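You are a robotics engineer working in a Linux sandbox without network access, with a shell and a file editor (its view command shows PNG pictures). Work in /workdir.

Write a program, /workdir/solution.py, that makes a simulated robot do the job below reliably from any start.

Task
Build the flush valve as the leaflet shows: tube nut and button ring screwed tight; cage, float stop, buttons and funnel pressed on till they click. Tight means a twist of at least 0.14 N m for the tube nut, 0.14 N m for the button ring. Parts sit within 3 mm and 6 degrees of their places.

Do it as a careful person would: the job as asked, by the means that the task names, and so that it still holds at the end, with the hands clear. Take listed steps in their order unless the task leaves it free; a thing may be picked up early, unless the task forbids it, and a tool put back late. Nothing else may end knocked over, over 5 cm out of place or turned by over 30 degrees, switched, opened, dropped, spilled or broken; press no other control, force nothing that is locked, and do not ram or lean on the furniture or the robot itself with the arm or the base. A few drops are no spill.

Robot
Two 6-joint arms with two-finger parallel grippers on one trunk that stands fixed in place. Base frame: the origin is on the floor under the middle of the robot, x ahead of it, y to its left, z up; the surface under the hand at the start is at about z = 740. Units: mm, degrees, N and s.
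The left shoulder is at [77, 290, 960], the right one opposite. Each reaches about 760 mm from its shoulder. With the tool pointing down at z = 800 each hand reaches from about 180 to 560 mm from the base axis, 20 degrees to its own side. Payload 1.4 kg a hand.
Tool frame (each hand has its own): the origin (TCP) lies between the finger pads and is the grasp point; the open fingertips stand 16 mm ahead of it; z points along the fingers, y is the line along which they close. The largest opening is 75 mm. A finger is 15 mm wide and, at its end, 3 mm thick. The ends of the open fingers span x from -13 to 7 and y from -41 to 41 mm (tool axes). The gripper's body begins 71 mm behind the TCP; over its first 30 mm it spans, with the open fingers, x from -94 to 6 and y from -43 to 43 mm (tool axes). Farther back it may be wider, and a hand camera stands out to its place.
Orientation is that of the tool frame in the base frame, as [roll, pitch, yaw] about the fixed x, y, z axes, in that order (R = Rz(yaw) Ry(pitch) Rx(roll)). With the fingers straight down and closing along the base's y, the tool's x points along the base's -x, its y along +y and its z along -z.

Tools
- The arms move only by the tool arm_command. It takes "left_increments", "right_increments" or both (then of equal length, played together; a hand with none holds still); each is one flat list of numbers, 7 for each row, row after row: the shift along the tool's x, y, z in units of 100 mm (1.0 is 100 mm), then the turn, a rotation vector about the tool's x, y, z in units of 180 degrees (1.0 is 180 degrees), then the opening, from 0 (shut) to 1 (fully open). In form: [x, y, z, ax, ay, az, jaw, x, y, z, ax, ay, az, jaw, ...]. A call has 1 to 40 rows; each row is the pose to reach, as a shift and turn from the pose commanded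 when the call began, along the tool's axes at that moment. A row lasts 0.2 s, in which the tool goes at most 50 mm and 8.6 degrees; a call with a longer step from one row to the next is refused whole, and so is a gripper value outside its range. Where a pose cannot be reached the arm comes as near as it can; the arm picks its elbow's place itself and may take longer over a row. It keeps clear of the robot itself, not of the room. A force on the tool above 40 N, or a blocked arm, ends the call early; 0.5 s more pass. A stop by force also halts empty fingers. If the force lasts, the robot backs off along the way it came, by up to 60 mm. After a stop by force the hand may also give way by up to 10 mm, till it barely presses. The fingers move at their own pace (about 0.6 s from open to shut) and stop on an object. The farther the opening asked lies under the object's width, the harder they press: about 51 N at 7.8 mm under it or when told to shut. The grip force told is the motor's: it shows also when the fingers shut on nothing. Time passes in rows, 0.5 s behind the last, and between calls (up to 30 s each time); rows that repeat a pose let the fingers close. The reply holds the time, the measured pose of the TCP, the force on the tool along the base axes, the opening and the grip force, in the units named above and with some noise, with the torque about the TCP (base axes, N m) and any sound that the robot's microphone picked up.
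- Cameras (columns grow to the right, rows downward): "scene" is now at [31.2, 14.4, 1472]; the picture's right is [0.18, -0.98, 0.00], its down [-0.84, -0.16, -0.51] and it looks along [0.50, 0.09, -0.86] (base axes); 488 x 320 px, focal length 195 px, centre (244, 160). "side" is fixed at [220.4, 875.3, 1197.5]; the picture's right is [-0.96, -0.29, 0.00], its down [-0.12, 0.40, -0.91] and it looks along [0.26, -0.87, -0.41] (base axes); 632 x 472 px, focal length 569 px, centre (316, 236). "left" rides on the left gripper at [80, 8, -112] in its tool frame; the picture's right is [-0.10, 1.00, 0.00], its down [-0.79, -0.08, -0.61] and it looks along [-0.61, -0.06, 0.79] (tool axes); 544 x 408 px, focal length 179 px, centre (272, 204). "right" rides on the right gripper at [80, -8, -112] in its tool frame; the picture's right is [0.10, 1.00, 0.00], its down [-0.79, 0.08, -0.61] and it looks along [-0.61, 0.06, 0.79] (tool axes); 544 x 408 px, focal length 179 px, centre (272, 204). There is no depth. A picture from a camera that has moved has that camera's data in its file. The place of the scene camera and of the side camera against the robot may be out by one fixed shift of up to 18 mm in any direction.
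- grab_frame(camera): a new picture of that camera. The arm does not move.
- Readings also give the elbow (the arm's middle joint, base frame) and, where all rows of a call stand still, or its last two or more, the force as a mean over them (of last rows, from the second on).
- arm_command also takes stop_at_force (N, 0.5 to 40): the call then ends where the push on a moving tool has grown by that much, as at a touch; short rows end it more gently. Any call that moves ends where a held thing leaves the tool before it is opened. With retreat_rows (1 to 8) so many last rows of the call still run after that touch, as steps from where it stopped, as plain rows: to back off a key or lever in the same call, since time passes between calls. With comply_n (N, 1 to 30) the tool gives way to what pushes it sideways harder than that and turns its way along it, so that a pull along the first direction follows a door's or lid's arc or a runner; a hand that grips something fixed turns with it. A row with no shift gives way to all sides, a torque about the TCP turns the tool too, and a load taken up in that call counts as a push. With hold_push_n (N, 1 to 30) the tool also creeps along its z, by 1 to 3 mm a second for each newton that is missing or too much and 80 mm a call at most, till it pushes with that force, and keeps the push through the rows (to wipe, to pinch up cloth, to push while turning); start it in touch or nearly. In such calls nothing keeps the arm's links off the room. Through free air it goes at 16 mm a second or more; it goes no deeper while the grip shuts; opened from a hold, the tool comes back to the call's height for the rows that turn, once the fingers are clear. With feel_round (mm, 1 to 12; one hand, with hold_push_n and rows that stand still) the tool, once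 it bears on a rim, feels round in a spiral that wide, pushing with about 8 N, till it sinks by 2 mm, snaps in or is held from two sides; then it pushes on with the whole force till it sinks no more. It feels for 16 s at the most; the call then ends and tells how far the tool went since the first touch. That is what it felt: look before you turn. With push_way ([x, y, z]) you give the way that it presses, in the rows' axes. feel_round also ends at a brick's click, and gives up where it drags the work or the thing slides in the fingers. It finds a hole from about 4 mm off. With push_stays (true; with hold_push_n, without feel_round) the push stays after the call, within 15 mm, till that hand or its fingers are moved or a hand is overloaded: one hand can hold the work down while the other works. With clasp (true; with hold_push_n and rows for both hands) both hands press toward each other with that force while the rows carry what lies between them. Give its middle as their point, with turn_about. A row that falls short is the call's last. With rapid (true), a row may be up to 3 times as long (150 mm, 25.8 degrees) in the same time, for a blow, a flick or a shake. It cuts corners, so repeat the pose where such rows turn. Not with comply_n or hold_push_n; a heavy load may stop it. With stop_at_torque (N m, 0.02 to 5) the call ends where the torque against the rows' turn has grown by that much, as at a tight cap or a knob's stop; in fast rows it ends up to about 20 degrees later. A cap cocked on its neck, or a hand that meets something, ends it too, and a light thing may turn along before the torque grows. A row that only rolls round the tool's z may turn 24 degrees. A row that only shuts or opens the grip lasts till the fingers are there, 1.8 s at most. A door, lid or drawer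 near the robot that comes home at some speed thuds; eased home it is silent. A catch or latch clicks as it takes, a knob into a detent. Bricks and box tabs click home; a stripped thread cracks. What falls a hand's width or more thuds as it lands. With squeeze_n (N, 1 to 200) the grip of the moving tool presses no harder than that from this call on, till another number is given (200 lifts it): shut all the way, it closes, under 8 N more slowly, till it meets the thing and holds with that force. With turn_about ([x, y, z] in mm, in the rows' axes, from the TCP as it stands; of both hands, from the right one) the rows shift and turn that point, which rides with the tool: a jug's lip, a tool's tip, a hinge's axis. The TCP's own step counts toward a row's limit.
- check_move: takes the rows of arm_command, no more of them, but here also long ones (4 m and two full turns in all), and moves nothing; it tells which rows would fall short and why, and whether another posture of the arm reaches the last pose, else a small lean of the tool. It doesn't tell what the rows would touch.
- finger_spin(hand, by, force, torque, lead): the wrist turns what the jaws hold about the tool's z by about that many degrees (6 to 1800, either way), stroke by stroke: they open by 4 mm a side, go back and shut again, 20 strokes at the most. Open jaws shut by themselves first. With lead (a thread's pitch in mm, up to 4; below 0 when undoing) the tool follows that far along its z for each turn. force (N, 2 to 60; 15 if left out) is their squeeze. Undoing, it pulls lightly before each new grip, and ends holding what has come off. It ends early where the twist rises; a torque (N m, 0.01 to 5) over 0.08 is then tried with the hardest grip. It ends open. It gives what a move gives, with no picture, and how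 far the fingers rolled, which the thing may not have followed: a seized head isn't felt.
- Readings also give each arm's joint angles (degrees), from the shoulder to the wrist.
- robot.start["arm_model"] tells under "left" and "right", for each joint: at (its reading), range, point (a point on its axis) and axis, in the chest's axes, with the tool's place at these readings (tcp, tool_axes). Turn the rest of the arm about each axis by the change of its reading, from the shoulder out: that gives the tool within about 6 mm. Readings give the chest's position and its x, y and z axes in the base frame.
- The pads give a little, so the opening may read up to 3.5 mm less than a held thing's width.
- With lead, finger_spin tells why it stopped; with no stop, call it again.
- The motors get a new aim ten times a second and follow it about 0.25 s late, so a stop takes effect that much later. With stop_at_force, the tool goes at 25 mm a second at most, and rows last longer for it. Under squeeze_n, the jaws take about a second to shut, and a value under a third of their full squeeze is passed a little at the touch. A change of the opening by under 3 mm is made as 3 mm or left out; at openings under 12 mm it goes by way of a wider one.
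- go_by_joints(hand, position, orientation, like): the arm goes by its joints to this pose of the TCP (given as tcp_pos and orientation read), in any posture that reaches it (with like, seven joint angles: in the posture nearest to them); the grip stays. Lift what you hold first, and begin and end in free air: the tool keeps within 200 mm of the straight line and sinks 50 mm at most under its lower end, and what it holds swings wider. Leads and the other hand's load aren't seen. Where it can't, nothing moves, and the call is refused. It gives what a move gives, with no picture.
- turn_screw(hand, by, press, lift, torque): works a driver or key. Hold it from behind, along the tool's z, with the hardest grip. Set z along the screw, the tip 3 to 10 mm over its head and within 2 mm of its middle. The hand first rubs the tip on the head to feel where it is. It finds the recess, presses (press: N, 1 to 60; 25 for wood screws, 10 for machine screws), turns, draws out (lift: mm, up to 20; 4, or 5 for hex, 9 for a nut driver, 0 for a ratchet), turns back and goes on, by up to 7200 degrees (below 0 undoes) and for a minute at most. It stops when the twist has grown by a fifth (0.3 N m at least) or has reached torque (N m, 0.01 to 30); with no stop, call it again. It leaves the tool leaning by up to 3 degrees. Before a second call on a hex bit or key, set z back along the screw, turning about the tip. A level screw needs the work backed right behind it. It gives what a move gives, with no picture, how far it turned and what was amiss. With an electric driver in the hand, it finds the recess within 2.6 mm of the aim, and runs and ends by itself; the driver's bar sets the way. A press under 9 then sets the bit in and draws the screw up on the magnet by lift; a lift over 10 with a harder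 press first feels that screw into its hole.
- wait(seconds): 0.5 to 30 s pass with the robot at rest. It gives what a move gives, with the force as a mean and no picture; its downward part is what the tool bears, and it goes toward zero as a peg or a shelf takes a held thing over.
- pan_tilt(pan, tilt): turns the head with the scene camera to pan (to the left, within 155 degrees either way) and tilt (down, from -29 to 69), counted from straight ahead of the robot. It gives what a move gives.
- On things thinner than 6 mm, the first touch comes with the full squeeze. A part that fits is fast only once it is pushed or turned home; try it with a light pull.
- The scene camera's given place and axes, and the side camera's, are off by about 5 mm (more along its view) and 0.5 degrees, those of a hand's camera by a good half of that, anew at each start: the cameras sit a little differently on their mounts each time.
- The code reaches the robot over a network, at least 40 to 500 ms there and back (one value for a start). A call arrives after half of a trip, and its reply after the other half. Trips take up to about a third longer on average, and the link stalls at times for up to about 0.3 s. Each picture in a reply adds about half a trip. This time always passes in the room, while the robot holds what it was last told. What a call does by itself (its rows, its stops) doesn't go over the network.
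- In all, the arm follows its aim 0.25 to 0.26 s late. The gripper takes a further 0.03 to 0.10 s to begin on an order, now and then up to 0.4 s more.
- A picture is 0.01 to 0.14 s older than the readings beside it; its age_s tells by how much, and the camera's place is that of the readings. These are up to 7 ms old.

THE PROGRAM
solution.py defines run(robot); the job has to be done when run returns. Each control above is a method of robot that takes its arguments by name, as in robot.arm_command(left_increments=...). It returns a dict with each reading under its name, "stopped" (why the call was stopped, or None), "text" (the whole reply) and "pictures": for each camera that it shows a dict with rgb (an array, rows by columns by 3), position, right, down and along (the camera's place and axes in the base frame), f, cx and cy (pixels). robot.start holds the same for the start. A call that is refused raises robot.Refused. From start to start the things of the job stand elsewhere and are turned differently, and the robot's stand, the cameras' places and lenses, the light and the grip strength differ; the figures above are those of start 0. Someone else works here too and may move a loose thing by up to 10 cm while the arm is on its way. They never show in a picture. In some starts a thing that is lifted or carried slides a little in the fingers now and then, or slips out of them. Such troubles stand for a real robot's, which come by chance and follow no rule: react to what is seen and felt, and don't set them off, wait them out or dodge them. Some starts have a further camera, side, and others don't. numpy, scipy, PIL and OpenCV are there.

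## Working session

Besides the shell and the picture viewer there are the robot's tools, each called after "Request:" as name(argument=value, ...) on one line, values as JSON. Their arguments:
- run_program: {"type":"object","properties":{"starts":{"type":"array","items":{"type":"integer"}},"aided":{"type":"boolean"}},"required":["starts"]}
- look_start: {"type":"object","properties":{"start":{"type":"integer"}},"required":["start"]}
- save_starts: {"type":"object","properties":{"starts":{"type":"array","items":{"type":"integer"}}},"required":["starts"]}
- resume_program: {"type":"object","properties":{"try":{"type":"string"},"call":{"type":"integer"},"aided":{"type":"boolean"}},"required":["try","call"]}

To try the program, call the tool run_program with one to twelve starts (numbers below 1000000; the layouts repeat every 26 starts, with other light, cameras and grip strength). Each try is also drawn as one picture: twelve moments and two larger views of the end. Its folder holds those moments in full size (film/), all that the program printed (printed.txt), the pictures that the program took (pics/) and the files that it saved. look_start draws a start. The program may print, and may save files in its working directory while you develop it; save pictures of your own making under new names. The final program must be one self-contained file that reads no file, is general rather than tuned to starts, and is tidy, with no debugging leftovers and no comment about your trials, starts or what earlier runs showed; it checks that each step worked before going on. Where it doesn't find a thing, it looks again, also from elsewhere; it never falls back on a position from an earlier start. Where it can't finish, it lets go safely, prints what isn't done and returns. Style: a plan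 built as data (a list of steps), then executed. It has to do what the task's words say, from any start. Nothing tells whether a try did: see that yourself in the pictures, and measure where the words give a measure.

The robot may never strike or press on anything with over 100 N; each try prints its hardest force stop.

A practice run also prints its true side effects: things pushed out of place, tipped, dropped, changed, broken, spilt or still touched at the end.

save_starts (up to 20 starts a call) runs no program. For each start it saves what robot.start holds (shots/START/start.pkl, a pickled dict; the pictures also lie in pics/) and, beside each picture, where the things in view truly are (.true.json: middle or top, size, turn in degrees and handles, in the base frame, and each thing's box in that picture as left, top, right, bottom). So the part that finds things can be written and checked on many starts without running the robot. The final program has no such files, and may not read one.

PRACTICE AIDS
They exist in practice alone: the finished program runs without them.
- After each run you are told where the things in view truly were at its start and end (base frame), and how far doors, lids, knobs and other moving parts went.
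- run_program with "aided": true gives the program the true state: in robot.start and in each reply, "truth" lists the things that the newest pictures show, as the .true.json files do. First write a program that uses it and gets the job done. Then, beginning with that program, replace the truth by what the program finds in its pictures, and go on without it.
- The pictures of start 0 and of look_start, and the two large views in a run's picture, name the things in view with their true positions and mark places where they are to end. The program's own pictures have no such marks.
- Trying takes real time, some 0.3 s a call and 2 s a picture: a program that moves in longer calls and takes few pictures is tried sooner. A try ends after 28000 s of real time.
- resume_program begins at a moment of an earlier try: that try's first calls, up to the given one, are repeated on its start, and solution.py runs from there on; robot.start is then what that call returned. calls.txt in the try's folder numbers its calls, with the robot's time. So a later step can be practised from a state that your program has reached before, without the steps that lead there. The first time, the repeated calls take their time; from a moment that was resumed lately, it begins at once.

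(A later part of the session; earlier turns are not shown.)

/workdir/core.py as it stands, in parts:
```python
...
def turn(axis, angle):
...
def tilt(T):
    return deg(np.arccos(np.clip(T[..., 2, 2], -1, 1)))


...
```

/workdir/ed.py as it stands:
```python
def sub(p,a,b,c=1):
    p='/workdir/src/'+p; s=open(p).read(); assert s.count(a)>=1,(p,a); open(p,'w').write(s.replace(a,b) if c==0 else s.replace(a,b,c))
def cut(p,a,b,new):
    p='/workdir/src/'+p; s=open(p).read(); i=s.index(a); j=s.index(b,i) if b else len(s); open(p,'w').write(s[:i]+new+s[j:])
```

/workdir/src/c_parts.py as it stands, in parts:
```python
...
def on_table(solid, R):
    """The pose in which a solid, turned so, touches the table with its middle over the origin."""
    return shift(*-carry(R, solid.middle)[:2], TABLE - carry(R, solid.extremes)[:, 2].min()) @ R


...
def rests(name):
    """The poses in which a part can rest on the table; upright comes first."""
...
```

```bash
cd /workdir && cat src/i_skills.py
```

```text
# ---------------------------------------------------------------- handling parts

WORK_ROOM = Solid(box((-100, 135), (-70, 70), (-10, 300)), box((-120, 180), (-115, 115), (33, 300)))
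CARRYING_GRIP, HARDEST_GRIP = 35, 200


def pairing(name, pick, place):
    """The best grasp for both ends of a move: its merit, its index and the index of its heading at the pick."""
    total = pick + (place if name in KEYED else place.max(1, keepdims=True))
    return total.max(), *np.unravel_index(total.argmax(), total.shape)


class Handler(Finder):
    """Picks parts up and puts them down."""

    def __init__(self, robot):
        super().__init__(robot)
        self.whim = 0.0         # chance in the choice of grasps, so that attempts differ; from 1 on, cramped ones will do

    def level(self, name):
        """A part's pose; a round part is turned about its axis till its x points ahead, or down if it lies."""
        T = self.belief[name]
        return T if name in KEYED else T @ turn('z', 180 + bearing(T[2, :2]) if lying(T) else bearing(T[0, :2]))

    def merits(self, name, T, spare=6, strict=True, **needs):
        """For each hand, the merit of every grasp and heading on the part at T."""
        return {hand: self.grasp_merits(hand, name, T, spare, strict=strict and self.whim < 1, **needs)
                + self.whim * self.random.normal(size=(len(grasps(name)[0]), 1)) for hand in SIDE}

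    # ------------------------------------------------------------ room on the table

    def free_spots(self, name, lasting):
        """Spots with room for a part, in turn within reach of both hands and of each; lasting ones spare the site."""
        spots = np.mgrid[200:620:15, -570:571:15].reshape(2, -1).T.astype(float)
        points = np.c_[spots, np.full(len(spots), TABLE + 8)]
        gaps = [solid.distance(carry(inv(T), points)) - 12 * (carry(T, solid.extremes)[:, 2].max() > TABLE + 40)
                for solid, T in self.standing([name]) + [(WORK_ROOM, self.site)] * lasting]
        gap = np.min(gaps + [self.inside_table(spots) + 15], axis=0)
        gap -= norm(SHAPES[name].extremes[:, :2], axis=1).max()
        merit = np.where(gap > 12, gap.clip(0, 45), -np.inf) - norm(spots - self.belief[name][:2, 3], axis=1) / 30
        reach = np.array([norm(spots - shoulder(hand)[:2], axis=1) for hand in SIDE])
        left, right = (abs(reach - 360) - 50).clip(0)
        both, chosen = (reach.max(0) - 450).clip(0) / 2 + (280 - reach.min(0)).clip(0), []
        for cost in (both, left, right, both, left, right):
            for k in best_first(merit - cost)[:1]:
                chosen.append(spots[k])
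                merit[norm(spots - spots[k], axis=1) < 70] = -np.inf
        return chosen

    def stages(self, name, lasting=False):
        """Free poses for a part on the table, in batches: standing, then lying or turned."""
        spots, (upright, *others) = self.free_spots(name, lasting), rests(name)
        turned = [upright] if name in KEYED else [R for R in others if lying(R)]
        yield [shift(*spot) @ R for spot in spots for R in [upright] + [R for R in others if not lying(R)] * lasting]
        yield [shift(*spot) @ turn('z', yaw) @ R for spot in spots[:3] for R in turned for yaw in range(0, 360, 45)]

    def crowding(self, site):
        """The parts that lie where the valve would stand at that site."""
        return [name for name in self.parts() if name != 'foot' and not self.belief.parent[name]
                and WORK_ROOM.distance(carry(inv(site) @ self.belief[name], SHAPES[name].extremes)).min() < 0]

    def choose_site(self):
        """Where the foot shall stand: across the robot, with the socket well within reach of one hand."""
        options = []
        for hand, side in SIDE.items():
            for x, y in np.mgrid[280:501:15, 30:241:15].reshape(2, -1).T:
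                site = shift(x, y * side, TABLE) @ turn('z', 90 * side)
                near = norm(carry(site, [SOCKET_X, 0, 0])[:2] - shoulder(hand)[:2])
                far = norm(site[:2, 3] - shoulder(OTHER[hand])[:2])
                if (290 < near < 385 and self.inside_table(carry(site, SHAPES['foot'].corners)[:, :2]).min() > 25
                        and clearance(WORK_ROOM, site[None], self.fixtures)[0] > 0):
                    options.append((abs(near - 330) / 25 + max(far - 450, 0) / 50 + len(self.crowding(site)), site))
        if not options:
            raise Trouble('there is no room on the table')
        return min(options, key=lambda option: option[0])[1]

    # ------------------------------------------------------------ taking

    def confirm(self, hand, name):
        """Makes sure that a part is still about where it is believed to be."""
        if not any(self.sees(hand, name) for _ in range(2)):
            self.lose(self.bottom(name))
            raise Trouble('the %s is not where it was' % name)

    def miss(self, hand, T):
        return (self.belief[hand] - T)[:3, 3]

    def grasp_pose(self, name, grasp, heading):
        """Where the tool has to be to grasp the part as it is now believed to rest."""
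        T = self.level(name)
        if name not in KEYED and tilt(T) < 20:
            T = shift(*carry(T, [0, 0, grasp.height])) @ shift(z=-grasp.height)
        return T @ grasp.tool(heading)

    def holds(self, hand):
        """Whether the part is between the fingers; slack ones feel for it."""
        name, grasp = self.held[hand]
        if self.arms.reply[hand + '_gripper_force'] < 0.35:
            self.arms.grip(hand, 0, 2.5)
        return self.arms.opening(hand) > grasp.width * (0.75 if SHAPES[name].give else 1) - 6.5

    def clamp(self, hand, squeeze=CARRYING_GRIP):
        """Shuts the hand on its part; one that gives is only just pinched, so that it stays round."""
        name, grasp = self.held[hand]
        if SHAPES[name].give and grasp.mounts:
            self.arms.grip(hand, grasp.width - 2.8)
        else:
            self.arms.grip(hand, 0, squeeze)

    def close_on(self, hand, name, grasp, heading, squeeze):
        """Brings the open hand down round a part and shuts it."""
        arms = self.arms
        for slack in (1.3, 1.3, 1.7, 2.1, 2.6, 3.2):
            arms.line(hand, self.grasp_pose(name, grasp, heading), mm=16)
            self.confirm(hand, name)
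            miss = self.miss(hand, self.grasp_pose(name, grasp, heading))
            there = (abs(miss) < [slack, slack, slack + 0.2]).all()
            if there or norm(miss) > 15:
                break
        if not there:
            raise Trouble('the %s hand does not get round the %s' % (hand, name))
        self.held[hand] = name, grasp
        self.clamp(hand, squeeze)
        if not self.holds(hand) or arms.opening(hand) > grasp.width + 2:
            raise Trouble('the fingers missed the %s' % name)

    def seize(self, hand, name, grasp, heading, squeeze=CARRYING_GRIP, spare=6):
        """Goes to a part, makes sure that it is still there, and shuts the hand on it."""
        arms, target = self.arms, self.grasp_pose(name, grasp, heading)
        over = carry(self.belief[name], SHAPES[name].extremes)[:, 2].max() - target[2, 3] + 16
        self.make_way(hand, [target, shift(z=40) @ target], grasp.opening(spare))
        self.travel(hand, lifted(target, min(over + 14, 60)), grasp.opening(spare))
        self.confirm(hand, name)
        target = self.grasp_pose(name, grasp, heading)
        if norm(self.miss(hand, target)[:2]) > 2.5:
            arms.line(hand, lifted(target, min(over + 4, 55)))
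        self.close_on(hand, name, grasp, heading, squeeze)

    def take(self, hand, name, grasp):
        """Takes in that the fingers have centred the part and now carry it."""
        belief = self.belief
        belief.attach(name, hand)
        belief.loosen(name, spread([0.4, 2, 0.3], [2, 0.6, 0.6 if name in KEYED else 2]), grasp.pads)
        belief.pin(name, lambda T: np.r_[carry(T, [0, 0, grasp.height])[1], T[1, 2]], [0.2, 0.01])

    def pick(self, hand, name, grasp, heading):
        self.seize(hand, name, grasp, heading)
        self.take(hand, name, grasp)
        self.arms.line(hand, shift(z=30) @ self.belief[hand], mm=20)
        self.check_held(hand)

    def check_held(self, hand, viewers=(), doubts=()):
        """Looks at the part in the fingers, allowing for its having slid."""
        name, grasp = self.held[hand]
        if not self.holds(hand):
            raise Trouble('the %s has slipped out of the fingers' % name)
        for viewer in (hand, *viewers):
            slide = spread([4, 0.2, 4], [0.5, 6, 1])
            rating = self.look(viewer, (name, slide, grasp.pads), *doubts)
            if viewer == hand and name in rating and rating[name][1] < FAIR:
                self.look(hand, (name, 2.5 * slide, grasp.pads))

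    # ------------------------------------------------------------ putting down

    def tool_for(self, name, T):
        """The tool's pose that puts the held part at T."""
        return T @ inv(self.belief.local[name])

    def best_turn(self, hand, T, **needs):
        """The merit and the turn about its axis with which the held part is best put at T."""
        name, grasp = self.held[hand]
        turns = turn('z', np.zeros(1) if name in KEYED else np.arange(0, 360, 5.0))
        poses = self.tool_for(name, shift(z=2.5) @ T @ turns)
        merit = self.ease_of(hand, poses, self.standing(), grasp.opening(4), strict=False, **needs)
        return merit.max(), turns[merit.argmax()]

    def spin_for(self, hand, T, **needs):
        merit, spin = self.best_turn(hand, T, **needs)
        if not np.isfinite(merit):
            raise Trouble('the %s cannot be put there as it is held' % self.held[hand][0])
        return spin

    def carry_to(self, hand, T):
        name, grasp = self.held[hand]
        self.make_way(hand, [self.tool_for(name, T)])
        self.travel(hand, self.tool_for(name, T))
        self.belief.loosen(name, spread([0.5, 0.1, 0.5], [0.1, 1, 0.1]), grasp.pads)

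    def let_go(self, hand, rise=35):
        arms = self.arms
        arms.line(hand, self.belief[hand], hold=2)
        arms.grip(hand, self.held.pop(hand)[1].opening(4))
        arms.line(hand, lifted(self.belief[hand], rise), mm=20)

    def put_down(self, hand, T):
        arms, belief, name = self.arms, self.belief, self.held[hand][0]
        T = T @ self.spin_for(hand, T)
        self.carry_to(hand, shift(z=25) @ T)
        self.check_held(hand)
        arms.line(hand, self.tool_for(name, shift(z=6) @ T), mm=16)
        arms.line(hand, self.tool_for(name, shift(z=-2.5) @ T), mm=4, touch=True)
        belief.attach(name, None)
        belief.loosen(name, spread([1, 1, 2], 2))
        self.settle(name)
        self.let_go(hand)
        self.confirm(hand, name)

    def put_aside(self, hand):
        """Puts the held part down wherever that is easiest."""
        for batch in self.stages(self.held[hand][0]):
            rated = [(self.best_turn(hand, T)[0], T) for T in batch]
            merit, T = max(rated, key=lambda option: option[0], default=(-np.inf, None))
            if np.isfinite(merit):
                return self.put_down(hand, T)
        raise Trouble('there is no place to put the %s down' % self.held[hand][0])

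    # ------------------------------------------------------------ whole moves

    def next_move(self, name, goals):
        """The first move on the best way to one of the goals, by way of the table if need be.

        A goal is a pose (None for the part's seat) with its merits.  Returns the hand, the grasp, its heading, the pose
        to take the part to, and whether that is a goal.
        """
        start, staged = self.merits(name, self.level(name)), []
        nodes = ends = [(T, merits, 0.0) for T, merits in goals]
        for batch in ([], *self.stages(name)):
            staged += [(T, self.merits(name, T)) for T in batch]
            for _ in range(2):
                nodes = ends + [(T, m, max(worth + pairing(name, m[h], n[h])[0] - 3 for _, n, worth in nodes for h in SIDE))
                                for T, m in staged]
            total, hand, T, merits, worth = max(((worth + pairing(name, start[h], m[h])[0], h, T, m, worth)
                                                 for T, m, worth in nodes for h in SIDE), key=lambda option: option[0])
            if total > (-16 if batch else -8):
                break
        if not np.isfinite(total):
            raise Trouble('no grasp brings the %s nearer to its place' % name)
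        _, k, heading = pairing(name, start[hand], merits[hand])
        return hand, grasps(name)[0][k], HEADINGS[heading], T, worth == 0

    def tumble(self, name):
        """Turns a part that is upside down on its side, or the flat seal a bit further, and lets it fall from just over the table."""
        every = [Grasp(lean, *UPSIDE_DOWN_GRIPS[name], False) for lean in LEANS if abs(lean) > 100]
        tools, obstacles = np.array([g.tool(HEADINGS) for g in every]), self.standing([name])
        turned = next((R for R in rests(name) if 60 < tilt(R) < 120), on_table(SHAPES[name], turn('y', 60)))

        def rate(hand, T):
            return self.ease_of(hand, T @ tools, obstacles, every[0].opening(6), strict=False)

        start = {hand: rate(hand, self.level(name)) for hand in SIDE}
        for rise, spots in ((rise, self.free_spots(name, False)[:3]) for rise in (4, 12, 24, 40)):
            poses = [shift(*spot, rise) @ turn('z', yaw) @ turned for spot in spots for yaw in range(0, 360, 45)]
            merit, k, heading, hand, T = max(((*pairing(name, start[hand], rate(hand, T)), hand, T) for hand in SIDE
                                              for T in poses), key=lambda option: option[0])
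            if merit > -12 - rise / 2:
                break
        if not np.isfinite(merit):
            raise Trouble('the %s cannot be turned over' % name)
        self.pick(hand, name, every[k], HEADINGS[heading])
        self.carry_to(hand, T @ self.spin_for(hand, T))
        self.dropped(name)
        self.let_go(hand)
        self.search(name)

    def fetch(self, name, goals):
        """Leaves the part in a hand that can take it to one of the goals(); returns that hand and goal."""
        for _ in range(5):
            if name in self.unproven:
                self.check_ends(name)
            if name in UPSIDE_DOWN_GRIPS and tilt(self.belief[name]) > 120:
                self.tumble(name)
                continue
            hand, grasp, heading, T, last = self.next_move(name, goals())
            self.pick(hand, name, grasp, heading)
            if last:
                return hand, T
            self.put_down(hand, T)
        raise Trouble('the %s does not get into a good grasp' % name)

    def move(self, name, poses):
        """Takes a part to one of these poses on the table."""
        self.put_down(*self.fetch(name, lambda: [(T, self.merits(name, T)) for T in poses]))

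    def clear_away(self, name):
        """Takes a part off the site, if it can be done, in the way that it rests or upright."""
        rest = tilt(self.belief[name])
        self.move(name, [T for batch in self.stages(name, lasting=True) for T in batch
                         if tilt(T) < 1 or abs(tilt(T) - rest) < 10][:14])
```

```bash
cd /workdir && cat src/j_build.py
```

```text
# ---------------------------------------------------------------- building

@dataclass(frozen=True)
class Fit:
    """A part, the part on which it sits, and its seat (x, z) there.

    stops are the heights over the seat at which it meets something, each with the play that it has there.
    """
    part: str
    base: str
    seat: tuple
    stops: tuple
    finish: str = 'rest'

    @property
    def clear(self):
        """The height over the seat at which the part is free of everything."""
        return self.stops[0][0] + 10 * (self.part == 'nut')

    @property
    def needs(self):
        """How far the hand has to rise over the seat, and how hard it has to push there."""
        return dict(rise=self.clear + 15, push=PUSHES[-1] * (self.finish == 'click'))


SHOVED = 'foot', spread([4, 4, 0.1], [0.3, 0.3, 5])
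PUSHES = 8, 15, 20, 24, 28, 31, 34
SPIRAL = np.array([0.6 * np.sqrt(k) * turn('z', 137.5 * k)[:2, 0] for k in (0, *range(14))])
SCREW_STEP, PITCH, FIRM_PUSH = 3, 2.0, 28
STIFF, TIGHT = 0.1, 0.2       # N m; the second leaves the 0.14 asked for after the arm's own friction


def tight(twists):
    """Whether the twists of successive small steps show a tight thread: a hard stop, or a long run well over the mark."""
    return sum(twists[-1:]) > 2 * TIGHT or sum(twists[-4:]) / 4 > TIGHT * (1.4 if len(twists) < 14 else 1)


class Builder(Handler):
    """Puts parts together."""

    def __init__(self, robot):
        super().__init__(robot)
        self.fast = set()       # the parts that have clicked or are tight

    def seat(self, fit, height=0.0):
        T = self.belief[fit.base] @ shift(fit.seat[0], 0, fit.seat[1] + height)
        if fit.part == 'cover':
            T = T @ turn('z', bearing(carry(inv(T) @ self.belief['tube'], [0, 0, 130])))
        return T

    def offset(self, fit):
        """The part's pose seen from its seat."""
        return inv(self.seat(fit)) @ self.belief[fit.part]

    def height(self, fit):
        return self.offset(fit)[2, 3]

    def stray(self, fit, aside=(0, 0)):
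        """How far the part's mouth, or the cover's eye, is from where it has to pass, or from that far aside of it."""
        points = np.array([[0, 0, 0]] + [[SOCKET_X, 0, 8]] * (fit.part == 'cover'))
        return norm((carry(self.offset(fit), points) - points)[:, :2] - aside, axis=1).max()

    def goal(self, fit):
        """The merits of the grasps for putting the part on; one that has to click is held nearly from above."""
        unfit = [[-np.inf if not g.mounts else -(g.lean / 20) ** 4 * (fit.finish == 'click')] for g in grasps(fit.part)[0]]
        return {hand: merit + unfit for hand, merit in self.merits(fit.part, self.seat(fit), 4, **fit.needs).items()}

    def watch(self, hand, fit, spin):
        """Puts the other hand's camera where it sees the joint from the side, across this hand's own view.

        Returns the hands that watch.
        """
        viewer, belief = OTHER[hand], self.belief
        point = self.seat(fit, fit.stops[-1][0] + 4)[:3, 3]
        poses = self.tool_for(fit.part, self.seat(fit, np.array([fit.stops[-1][0] + 4, -2, fit.needs['rise']])) @ spin)
        q = list(belief.reach(hand, poses))
        q += [self.arms.pushing(hand, q[1], [0, 0, 12], fit.needs['push'])] * (fit.finish == 'click')
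        arm = [solid for joints in q for solid in self.arm_solids(hand, joints)]
        own = unit((carry(poses[0], belief.local[hand + ' camera'][:3, 3]) - point)[:2])
        below = ['foot'] + [name for name in self.parts() if norm(belief[name][:2, 3] - point[:2]) < 15]

        def merit(towards):
            across = abs(unit(towards[:, :2]) @ [own[1], -own[0]])
            return 1.5 * across.clip(0, 0.8) - 1.5 * (abs(towards[:, 2] - 0.3) - 0.12).clip(0)

        if self.go_and_see(viewer, point, merit, distances=(130, 170, 220, 290), but=below, arm=arm):
            return [viewer]
        self.park(viewer)
        return []

    def jostle(self, fit, grasp):
        """Allows for what a touch between the parts may have done."""
        self.belief.loosen('foot', spread([0.7, 0.7, 0.02], [0.05, 0.05, 0.7]))
        self.belief.loosen(fit.part, spread([0.3, 0.05, 0.3], [0.3, 1, 0.2]), grasp.pads)
        if fit.part == 'nut':
            self.belief.loosen('tube', spread(0.05, [0.4, 0.4, 0]))

    def hover(self, hand, fit):
        """Brings the held part over its seat, wherever the valve stands by now; returns its turn and who watches."""
        for _ in range(3):
            seat = self.seat(fit)
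            spin = self.spin_for(hand, seat, **fit.needs)
            self.carry_to(hand, self.seat(fit, fit.needs['rise']) @ spin)
            viewers = self.watch(hand, fit, spin)
            self.check_held(hand)
            if not any(self.sees(viewer, 'foot') for viewer in (*viewers, hand)):
                self.relocate()
            elif norm((self.seat(fit) - seat)[:3, 3]) < 12:
                return spin, viewers
        raise Trouble('the %s does not get over its seat' % fit.part)

    def bring_on(self, hand, fit):
        """Lowers the held part past each of its stops.

        Where it bears on one, it tries again in a spiral round there, allowing for how the hand drifts as it sinks;
        a part that is going to be pressed anyway is first nudged towards the middle.
        """
        arms = self.arms
        spin, viewers = self.hover(hand, fit)

        def move_to(height, aside, **options):
            if not arms.line(hand, self.tool_for(fit.part, self.seat(fit, height) @ shift(*aside) @ spin), **options):
                if not viewers:
                    raise Trouble('the %s hand falls short of the seat' % hand)
                self.park(viewers.pop())
            if arms.loaded[hand]:
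                self.jostle(fit, self.held[hand][1])
            self.check_held(hand, viewers, [SHOVED])

        def sinks_to(height, aside, lag):
            move_to(height, aside, mm=2.5, hold=2, touch=True)
            return self.height(fit) < height + lag

        arms.heard = ''
        for height, play in fit.stops:
            lag, drift = 9.5 if fit.finish == 'screw' and height == fit.stops[-1][0] else 4.5, np.zeros(2)
            for aside in play * SPIRAL:
                for _ in range(3):
                    move_to(height + 3.5, aside - drift, mm=8)
                    if self.stray(fit, aside - drift) < 0.6 * play:
                        break
                if sinks_to(height - 7.5, aside - drift, lag):
                    if height < 20 or sinks_to(height - 15, (0, 0), lag):
                        break
                    continue
                miss = self.offset(fit)[:2, 3]
                drift = (drift + 0.6 * (miss - aside)).clip(-2, 2)
                if fit.finish == 'click' and norm(miss) < play and sinks_to(height - 12, -miss, lag + 4.5):
                    break
            else:
                raise Trouble('the %s does not go on' % fit.part)
        return viewers

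    def lower(self, hand, fit):
        """Slides the held part down to its seat in stages, as long as it follows."""
        spin = turn('z', bearing(self.offset(fit)[:2, 0]))
        for height in np.arange(-2, max(self.height(fit) - 2, 0), 13)[::-1]:
            self.arms.line(hand, self.tool_for(fit.part, self.seat(fit, height) @ spin), mm=5, touch=True)
            if self.height(fit) > height + 7:
                break
        self.jostle(fit, self.held[hand][1])

    def press(self, hand, fit):
        """Presses the held part home, harder and harder till it clicks."""
        arms = self.arms
        q, point, force = arms.commanded(hand), self.belief.local[fit.part][:3, 3], 0
        arms.grip(hand, 0, HARDEST_GRIP)
        for push in PUSHES:
            if 'snap' in arms.heard or not arms.bear(hand, q, point, np.linspace(force, push, 3)[1:], may_stop=True):
                break
            force = push
        if force:
            arms.bear(hand, arms.joints(hand), point, np.linspace(force, 0, 5)[1:] * arms.loaded[hand], hold=1)
        if 'snap' in arms.heard:
            self.fast.add(fit.part)
        self.jostle(fit, self.held[hand][1])

    def look_on_base(self, fit, viewers, heights):
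        """Looks at which of these heights over its seat a part is; tells whether the pictures allow any of them."""
        belief, pictures = self.belief, [(self.shoot(viewer), viewer) for viewer in viewers]
        before, spin, outcomes = belief.copy(), turn('z', bearing(belief.local[fit.part][:2, 0])), []
        for height in heights:
            belief.become(before.copy())
            belief.put(fit.part, fit.base, shift(fit.seat[0], 0, fit.seat[1] + height) @ spin, spread([0.4, 0.4, 1], 1))
            ratings = [self.study(*picture, SHOVED, (fit.part, spread([0.5, 0.5, 5], 3))) for picture in pictures]
            shares = [rating[fit.part][1] for rating in ratings if fit.part in rating]
            outcomes.append((max(shares, default=FAIR) + 0.1 * (height == heights[0]), belief.copy()))
        share, best = max(outcomes, key=lambda outcome: outcome[0])
        belief.become(best)
        return share > FAIR + 0.09

    def leave(self, hand, fit, viewers=()):
        """Lets go of a part that is on its base, and looks whether it stays there or slides down."""
        height = max(self.height(fit), 0)
        likely = 0 if fit.finish == 'rest' or fit.part in self.fast else min(height, fit.stops[-1][0])
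        heights = [likely, height] if height > likely + 4 else [likely]
        self.belief.attach(fit.part, fit.base)
        self.let_go(hand, rise=25)
        viewers = hand, *viewers
        for _ in range(3):
            if self.look_on_base(fit, viewers, heights) or fit.part in self.fast:
                return
            viewers = [self.overlook(self.seat(fit, 10)[:3, 3], 35, self.family('foot')) or hand]
        self.dropped(fit.part)
        raise Trouble('the %s is not on its base' % fit.part)

    def regrip(self, fit):
        """Takes a part that is on its base from above; returns the hand."""
        merits = self.merits(fit.part, self.level(fit.part), 4, strict=False, rise=25, push=fit.needs['push'])
        steep = np.array([[-(g.lean / 15) ** 2] for g in grasps(fit.part)[0]])
        hand = max(SIDE, key=lambda h: (merits[h] + steep).max())
        merit, k, heading = pairing(fit.part, merits[hand], steep)
        if not np.isfinite(merit):
            raise Trouble('the %s cannot be gripped in its place' % fit.part)
        grasp = grasps(fit.part)[0][k]
        self.park(OTHER[hand])
        self.seize(hand, fit.part, grasp, HEADINGS[heading], HARDEST_GRIP, spare=4)
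        self.take(hand, fit.part, grasp)
        return hand

    def stroke(self, fit):
        """The hand, the grasp and the headings, clockwise, of the longest turn on the part where it is."""
        T, every, options = shift(*self.belief[fit.part][:3, 3]), grasps(fit.part)[0], []
        for hand, merit in self.merits(fit.part, T, rise=12, push=FIRM_PUSH * (fit.part != 'nut')).items():
            for k in np.flatnonzero((np.isfinite(merit).sum(1) > 1) & (not self.busy(hand))):
                q = self.belief.reach(hand, T @ every[k].tool(HEADINGS))
                for first in range(len(HEADINGS)):
                    worth, i = 0, first
                    while merit[k, i] > -6 and abs(q[i] - q[min(i + 1, first)]).max() < 40 and first - i < 11:
                        worth, i = worth + 1 / (1 - 0.4 * min(merit[k, i], 0)), i - 1
                    if first - i > 2:
                        options.append((worth, hand, every[k], HEADINGS[first] - np.arange(0, 15 * (first - i - 1) + 1, SCREW_STEP)))
        if not options:
            raise Trouble('there is no room to turn the %s' % fit.part)
        return max(options, key=lambda option: option[0])[1:]

    def hold_foot(self, hand, poses):
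        """Grips the foot by its rod, clear of the other hand at these poses."""
        arm = [solid for q in self.belief.reach(OTHER[hand], poses) for solid in self.arm_solids(OTHER[hand], q, 60)]
        holds = [Grasp(lean, 42, 16, 4, x=ROD_X) for lean in range(-60, 61, 5)]
        merit = self.ease_of(hand, self.belief['foot'] @ np.array([g.tool(HEADINGS) for g in holds]), self.standing(),
                             holds[0].opening(6), rise=70, arm=arm)
        for k, heading in zip(*np.unravel_index(best_first(merit)[:1], merit.shape)):
            self.seize(hand, 'foot', holds[k], HEADINGS[heading], HARDEST_GRIP)

    def twist(self, hand, fit, headings):
        """Turns the gripped part through the headings till it stiffens, then on in small steps till it is tight.

        If no hand holds the foot, a push keeps it still.  Returns the headings that were passed.
        """
        arms, grasp = self.arms, self.held[hand][1]
        point, (push, firm) = grasp.pads[:3, 3], (6, 6) if self.busy(OTHER[hand]) else (18, FIRM_PUSH)
        path = self.belief.reach(hand, self.grasp_pose(fit.part, grasp, headings))
        q, last, twists = arms.lead(hand, path), len(path) - 1, []
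        arms.bear(hand, q[0], point, np.linspace(0, push, 4)[1:], hold=0)
        if not arms.bear(hand, q[last % 2::2], point, push, stop_at_torque=STIFF, may_stop=True):
            last, push = norm(path - arms.joints(hand), axis=1).argmin(), firm
            q = path - path[last] + arms.joints(hand)
            arms.bear(hand, q[last], point, np.linspace(0, push, 5)[1:], hold=0)
            for last in range(len(q))[last + 1:last + 15]:
                arms.bear(hand, q[last], point, push, hold=1)
                twists.append(arms.load(hand)[5])
                if tight(twists):
                    break
        elif arms.load(hand)[5] > TIGHT:
            twists = [arms.steady_load(hand, 4)[5]] * 4
        if tight(twists):
            self.fast.add(fit.part)
        arms.bear(hand, arms.joints(hand), point, np.linspace(push, 0, 5)[1:], hold=0)
        return headings[:last + 1]

    def screw(self, fit):
        """Turns the part stroke by stroke till it is tight; a light grip on the nut slips before its thread strips."""
        arms, belief, planned, turned = self.arms, self.belief, None, 0
        squeeze = 30 if fit.part == 'nut' else HARDEST_GRIP
        while turned < 1450 and fit.part not in self.fast:
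            if planned is None or (abs(log(inv(planned) @ belief['foot'])) > spread(8, 10)).any():
                hand, grasp, headings = self.stroke(fit)
                poses = self.grasp_pose(fit.part, grasp, headings[::5])
                if fit.part == 'nut' and not self.busy(OTHER[hand]):
                    self.hold_foot(OTHER[hand], np.r_[poses, lifted(poses[:1], 60)])
                self.park(OTHER[hand])
                self.seize(hand, fit.part, grasp, headings[0], squeeze)
                planned = belief['foot']
            else:
                arms.jaw[hand] = grasp.opening(6)
                arms.follow(hand, lifted(self.grasp_pose(fit.part, grasp, passed[::-1]), 12), mm=20)
                self.confirm(hand, fit.part)
                self.close_on(hand, fit.part, grasp, headings[0], squeeze)
            passed = self.twist(hand, fit, headings)
            self.let_go(hand, 12)
            turned += np.ptp(passed) + SCREW_STEP
            belief.local[fit.part] = shift(z=-min(PITCH * np.ptp(passed) / 360, self.height(fit))) @ belief.local[fit.part]
            belief.loosen('foot', spread([2, 2, 0.02], [0.05, 0.05, 3]))
            belief.loosen(fit.part, spread([0.1, 0.1, 0.3], 0.3))
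            seen = self.sees(hand, fit.part)
        if self.busy(OTHER[hand]):
            self.let_go(OTHER[hand])
            seen = self.sees(OTHER[hand], 'foot')
        if not seen:
            self.lose('foot')

    def mount(self, fit):
        """Puts a part on and makes it fast, going on from where an earlier attempt has left it."""
        belief, hand, viewers = self.belief, None, []
        if belief.parent[fit.part] != fit.base:
            hand, _ = self.fetch(fit.part, lambda: [(None, self.goal(fit))])
            viewers = self.bring_on(hand, fit)
        elif fit.finish != 'screw' and fit.part not in self.fast:
            hand = self.regrip(fit)
        if hand:
            if fit.finish == 'click':
                self.press(hand, fit)
            elif fit.finish == 'rest':
                self.lower(hand, fit)
            self.leave(hand, fit, viewers)
        if fit.finish == 'screw' and fit.part not in self.fast:
            self.screw(fit)
        if fit.finish != 'rest' and fit.part not in self.fast:
            raise Trouble('the %s %s' % (fit.part, 'is not tight' if fit.finish == 'screw' else 'has not clicked'))
        if fit.finish == 'rest' and self.height(fit) > 2.5:
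            raise Trouble('the %s sits too high' % fit.part)
        belief.pin(fit.part, lambda T: T[2, 3:] - fit.seat[1], [0.3])

    def prepare(self):
        """Stands the foot where both hands can work on it, with room round it."""
        if self.site is None:
            self.site = self.choose_site()
        for name in self.crowding(self.site):
            self.clear_away(name)
        if (abs(log(inv(self.site) @ self.belief['foot'])) > spread(15, 12)).any():
            self.move('foot', [self.site])

    def free_hands(self, fit=None):
        """Gets rid of what the hands hold: a part that is on its base stays there, another goes back on the table."""
        arms, belief = self.arms, self.belief
        for hand, (name, grasp) in list(self.held.items()):
            self.clamp(hand)
            gone = not self.holds(hand)
            lined_up = fit and fit.part == name and self.stray(fit) < 5
            if belief.parent[name] != hand:
                self.let_go(hand)
                if gone:
                    self.lose(self.bottom(name))
            elif lined_up and (gone or self.height(fit) < fit.stops[0][0] - 3):
                self.leave(hand, fit)
            elif gone:
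                self.dropped(name)
                self.let_go(hand)
            else:
                arms.line(hand, shift(z=20) @ belief[hand], mm=10)
                self.put_aside(hand)

    def attempt(self, action, *fit):
        """Tries a step several times and tells if it worked; each try begins with empty hands and a look for what is lost."""
        for count in range(7):
            self.whim = min(count / 3, 1)
            try:
                if self.table is not None:
                    self.furnish()
                self.free_hands(*fit)
                if count > 1:
                    for hand in SIDE:
                        self.park(hand)
                if self.table is not None:
                    self.search(*(f.part for f in fit))
                action(*fit)
                return True
            except (Trouble, self.robot.Refused) as trouble:
                print('Trouble:', trouble)
        return False

    def withdraw(self, fit=None):
        """Empties the hands and takes them clear of the work."""
        for hand in SIDE:
            for action in (lambda: self.free_hands(fit), lambda: self.park(hand)):
                with suppress(Trouble, self.robot.Refused):
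                    action()


PLAN = [
    Fit('tube', 'foot', (SOCKET_X, 16), ((18, 1.1),)),
    Fit('nut', 'tube', (0, 8), ((116, 1.2), (7, 1)), 'screw'),
    Fit('seal', 'foot', (0, 16), ((56, 1.4),)),
    Fit('piston', 'foot', (0, 30), ((42, 1.4),)),
    Fit('ring float', 'piston', (0, 4), ((64, 2),)),
    Fit('cage', 'foot', (0, 16), ((82, 4), (8, 1.5)), 'click'),
    Fit('side float', 'foot', (ROD_X, 50), ((50, 1.4),)),
    Fit('float stop', 'foot', (ROD_X, 90), ((10, 1.6),), 'click'),
    Fit('cover', 'cage', (0, 92), ((34, 1.4), (8, 2))),
    Fit('button ring', 'cover', (0, 14), ((8, 0.8),), 'screw'),
    Fit('small button', 'cover', (GREEN_X, 22), ((9, 1.5),), 'click'),
    Fit('large button', 'cover', (BLUE_X, 22), ((9, 1.5),), 'click'),
    Fit('funnel', 'tube', (0, 124), ((10, 1),), 'click'),
]


def run(robot):
    builder, undone, fit = Builder(robot), list(PLAN), None
    if builder.attempt(builder.survey) and builder.attempt(builder.prepare):
        for fit in PLAN:
            if builder.attempt(builder.mount, fit):
                undone.remove(fit)
            elif builder.belief.parent.get(fit.part) != fit.base:
                break
    builder.withdraw(fit)
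    print('Not done: ' + ', '.join(fit.part for fit in undone) if undone else 'The valve is built.')
```

```bash
cd /workdir && cat src/c_parts.py && cat exp_drop.py && cat exp_full.py && cat fk.sh
```

```text
# ---------------------------------------------------------------- the parts

SOCKET_X, ROD_X, BLUE_X, GREEN_X = 64.0, -50.0, -9.8, 12.1


def peg(radius, low, high, bevel, x=0.0):
    return Lathe([(0, low), (radius, low), (radius, high - bevel), (radius - bevel, high), (0, high)], x)


def knob(radius, height, bore):
    return Lathe([(0, 10), (bore, 10), (bore, 0.8), (bore + 0.8, 0), (radius, 0), (radius, height - 1.5),
                  (radius - 1.5, height), (0, height)])


SHAPES = {
    'foot': Solid(sleeve(36, 0, 0, 16), Lathe([(29.4, 16), (33, 16), (33, 24), (30.6, 24), (29.4, 22.8)]),
                  peg(5, 16, 72, 1.1), peg(8, 15.5, 50, 0.3, ROD_X), peg(4, 50, 100, 1, ROD_X),
                  Lathe([(13.2, 15.8), (16.5, 15.8), (16.5, 34), (14.1, 34), (13.2, 33)], SOCKET_X),
                  box((-65.7, -32), (-14.6, 14.6), (0.3, 15.3)), box((30, 82.9), (-18.7, 18.7), (0.3, 15.6))),
    'tube': Solid(sleeve(13, 9.2, 0, 134)),
    'nut': Solid(Lathe([(16.8, 0), (20.9, 0), (20.9, 15), (13.3, 15), (13.3, 10), (16.8, 10)])),
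    'seal': Solid(Lathe([(5.3, 0), (23.9, 0), (23.9, 3.8), (9.5, 3.8), (9.5, 13.8), (5.3, 13.8)]), give=0.04),
    'piston': Solid(Lathe([(5.4, 0), (22, 0), (22, 3.9), (11, 3.9), (11, 66.5), (9.5, 68), (0, 68), (0, 60), (5.4, 60)])),
    'ring float': Solid(sleeve(21.9, 11.6, 0, 30)),
    'cage': Solid(sleeve(28.9, 26.5, 0, 9.7), sleeve(28.9, 26.5, 29.7, 99.8)),
    'side float': Solid(sleeve(14.8, 4.4, 0, 28)),
    'float stop': Solid(knob(7.9, 17.1, 4.2)),
    'cover': Solid(Lathe([(0, 0), (24.3, 0), (25.2, 1), (25.2, 7.8), (28.9, 7.8), (28.9, 13.7), (21.9, 13.7), (21.9, 21.8),
                          (0, 21.8)]),
                   sleeve(18, 14.4, 7.9, 13.7, SOCKET_X), box((27, 48), (-7, 7), (8, 13.6)),
                   peg(3.45, 21.8, 30.8, 0.7, BLUE_X), peg(2.45, 21.8, 30.8, 0.7, GREEN_X)),
    'button ring': Solid(sleeve(27.9, 22.6, 0, 15)),
    'large button': Solid(knob(10.4, 19, 3.7)),
    'small button': Solid(knob(7.4, 19, 2.7)),
    'funnel': Solid(Lathe([(13.3, 0), (16.4, 0), (16.4, 14.8), (20.9, 26), (17.7, 26), (13.3, 14.8)])),
}
COLOUR = {'foot': 'grey', 'tube': 'white', 'nut': 'black', 'seal': 'red', 'piston': 'blue', 'ring float': 'yellow',
          'cage': 'white', 'side float': 'green', 'float stop': 'orange', 'cover': 'grey', 'button ring': 'chrome',
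          'large button': 'chrome', 'small button': 'chrome', 'funnel': 'blue'}
KEYED = ('foot', 'cover')         # all other parts are round
KNOBS = ('float stop', 'large button', 'small button')
REVERSIBLE = ('tube', 'ring float', 'side float', 'button ring', *KNOBS)      # in outline, both ends look the same

# Where a part is gripped: height on its axis, width there, how far along the fingers the pads meet it,
# and False if that grip serves only to move it over the table.
GRIPS = {'foot': [(50, 10, 4)], 'tube': [(108, 26, 7)], 'nut': [(9.5, 41.8, 9)], 'seal': [(10, 19, 11.5)],
         'piston': [(50, 22, 7)], 'ring float': [(19, 43.8, 7)], 'cage': [(82, 57.8, 4), (45, 57.8, 10, False)],
         'side float': [(17, 29.6, 7)], 'float stop': [(10, 15.8, 10), (9, 15.8, 13)],
         'cover': [(18.5, 43.8, 12.5), (10.5, 57.8, 9, False)], 'button ring': [(9.5, 55.8, 10)],
         'large button': [(13, 20.8, 11.5)], 'small button': [(12.5, 14.8, 13)], 'funnel': [(25, 41.8, 7)]}
UPSIDE_DOWN_GRIPS = {'nut': (5.5, 41.8, 9), 'seal': (1.9, 47.8, 9), 'piston': (2, 44, 7), 'float stop': (7, 15.8, 10),
                     'large button': (7, 20.8, 10), 'small button': (7, 14.8, 10), 'funnel': (7, 32.8, 9)}
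LEANS, HEADINGS = np.arange(-180, 180, 5.0), np.arange(-180, 180, 15.0)
PAD_X = 1.5


@dataclass(frozen=True)
class Grasp:
    lean: float
    height: float
    width: float
    depth: float
    mounts: bool = True
    x: float = 0.0

    def tool(self, heading):
        """The tool's pose in the part's frame; leaning fingers sit higher, so that their corners reach no lower."""
        tips = np.array([(x - PAD_X, z - self.depth) for x, z, _ in FINGER[0][:3]])
        upward = (abs(self.lean) < 55) - 1.0 * (abs(self.lean) > 125)
        dip = (upward * tips @ [np.sin(rad(self.lean)), np.cos(rad(self.lean))]).max() - tips[0, 1]
        raised = self.height + upward * max(dip, 0)
        return shift(self.x, 0, raised) @ down(heading, self.lean) @ shift(-PAD_X, 0, -self.depth)

    @property
    def pads(self):
        """Where in the tool's frame the pads meet the part."""
        return shift(PAD_X, 0, self.depth)

    def opening(self, spare):
        return min(round(self.width + 2 * spare), 75)


@lru_cache(maxsize=None)
def grasps(name):
    """The grasps of a part, and for each of them and each heading whether the open hand is clear of the part."""
    every, clear = [], []
    for grip in GRIPS[name]:
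        here = [Grasp(lean, *grip) for lean in LEANS]
        poses = np.array([g.tool(HEADINGS if name in KEYED else HEADINGS[:1]) for g in here])
        tips, *rest = (clearance(solid, poses.reshape(-1, 4, 4), [(SHAPES[name], np.eye(4))]).reshape(len(here), -1)
                       for solid in gripper('left', here[0].opening(4)))
        every += here
        clear += list(np.broadcast_to((tips > 0.3) & (np.min(rest, axis=0) > 3), (len(here), len(HEADINGS))))
    return every, np.array(clear)


def on_table(solid, R):
    """The pose in which a solid, turned so, touches the table with its middle over the origin."""
    return shift(*-carry(R, solid.middle)[:2], TABLE - carry(R, solid.extremes)[:, 2].min()) @ R


@lru_cache(maxsize=None)
def rests(name):
    """The poses in which a part can rest on the table; upright comes first."""
    solid, found = SHAPES[name], [np.eye(4)]
    if name not in KEYED:
        r, z = np.vstack([piece.profile for piece in solid.pieces]).T
        hull = ConvexHull(np.c_[np.r_[r, -r], np.r_[z, z]])
        for (a, b), (nr, nz, _) in zip(hull.points[hull.simplices], hull.equations):
            if nr > -0.01 and nz > -0.99 and norm(b - a) > 11:
                found.append(turn('y', 180 - deg(np.arctan2(nr, nz))))
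    return [on_table(solid, R) for R in found]


def lying(T):
    return 20 < tilt(T) < 160
import sys; sys.path.insert(0,'/workdir')
from harness import *
import harness
def run(robot):
    S=begin(robot); LIMIT.update(troubles=24,time=4200); n=number()
    VICTIMS.update(name for k,name in enumerate(SHAPES) if (k+n)%2==0)
    try:
        if S.attempt(S.survey): S.save('survey'); rest(S,0,True)
    except Exception: S.save('fail'); P(traceback.format_exc()); print(traceback.format_exc()[-200:])
import sys; sys.path.insert(0,'/workdir')
from harness import *
def run(robot):
    S=begin(robot)
    try:
        if S.attempt(S.survey): S.save('survey'); rest(S,0,True)
    except Exception: S.save('fail'); P(traceback.format_exc()); print(traceback.format_exc()[-200:])
#!/bin/bash
# fake runs over layouts
python3 -c "import dv"
printf '%s\n' "$@" | xargs -P2 -I{} sh -c 'python3 tfake.py {} >/dev/null 2>&1'
for s in "$@"; do echo "== $s $(grep -E '< choose_site' /tmp/fk/x_start$s/log.txt | cut -c22-38) $(grep -E '< next_move|> mount|> move|Error|Trouble:|NoWay:|< watch \(\)|STROKE' /tmp/fk/x_start$s/log.txt | sed -E 's/^ *[0-9.]+ //; s/> (mount|move) ([a-z]+ ?[a-z]*).*/|\2/; s/< next_move \((.)[a-z]+,G\(h[0-9.]+ l([-0-9]+)\),[-0-9.]+,(.).*/\1\2\3/; s/N$//; s/np.float64//g; s/< watch.*/NW/' | tr '\n' ' ')"; done
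```

```bash
cd /workdir
python3 - <<'E'
from ed import *
sub('i_skills','''"""Turns a part that is upside down on its side, or the flat seal a bit further, and lets it fall from just over the table."""''','''"""Turns a part that is upside down towards upright, and lets it go just over the table."""''')
sub('i_skills','''turned = next((R for R in rests(name) if 60 < tilt(R) < 120), on_table(SHAPES[name], turn('y', 60)))''','''turned = next((R for R in rests(name) if 60 < tilt(R) < tilt(self.belief[name]) - 20),
                      on_table(SHAPES[name], turn('y', 60)))''')
E
python3 -c "import dv"; time python3 t42.py 029_start54 seal
```

```text
seal         [180: NOTUMBLE | NOTUMBLE | NOTUMBLE] [145: Tr115@4  | Tr-105@12  | Tl115@4 ]Traceback (most recent call last):
  File "<stdin>", line 2, in <module>
  File "/workdir/ed.py", line 2, in sub
    p='/workdir/src/'+p; s=open(p).read(); assert s.count(a)>=1,(p,a); open(p,'w').write(s.replace(a,b) if c==0 else s.replace(a,b,c))
                           ~~~~^^^
FileNotFoundError: [Errno 2] No such file or directory: '/workdir/src/i_skills'

real	0m9.826s
user	0m9.710s
sys	0m0.072s
```

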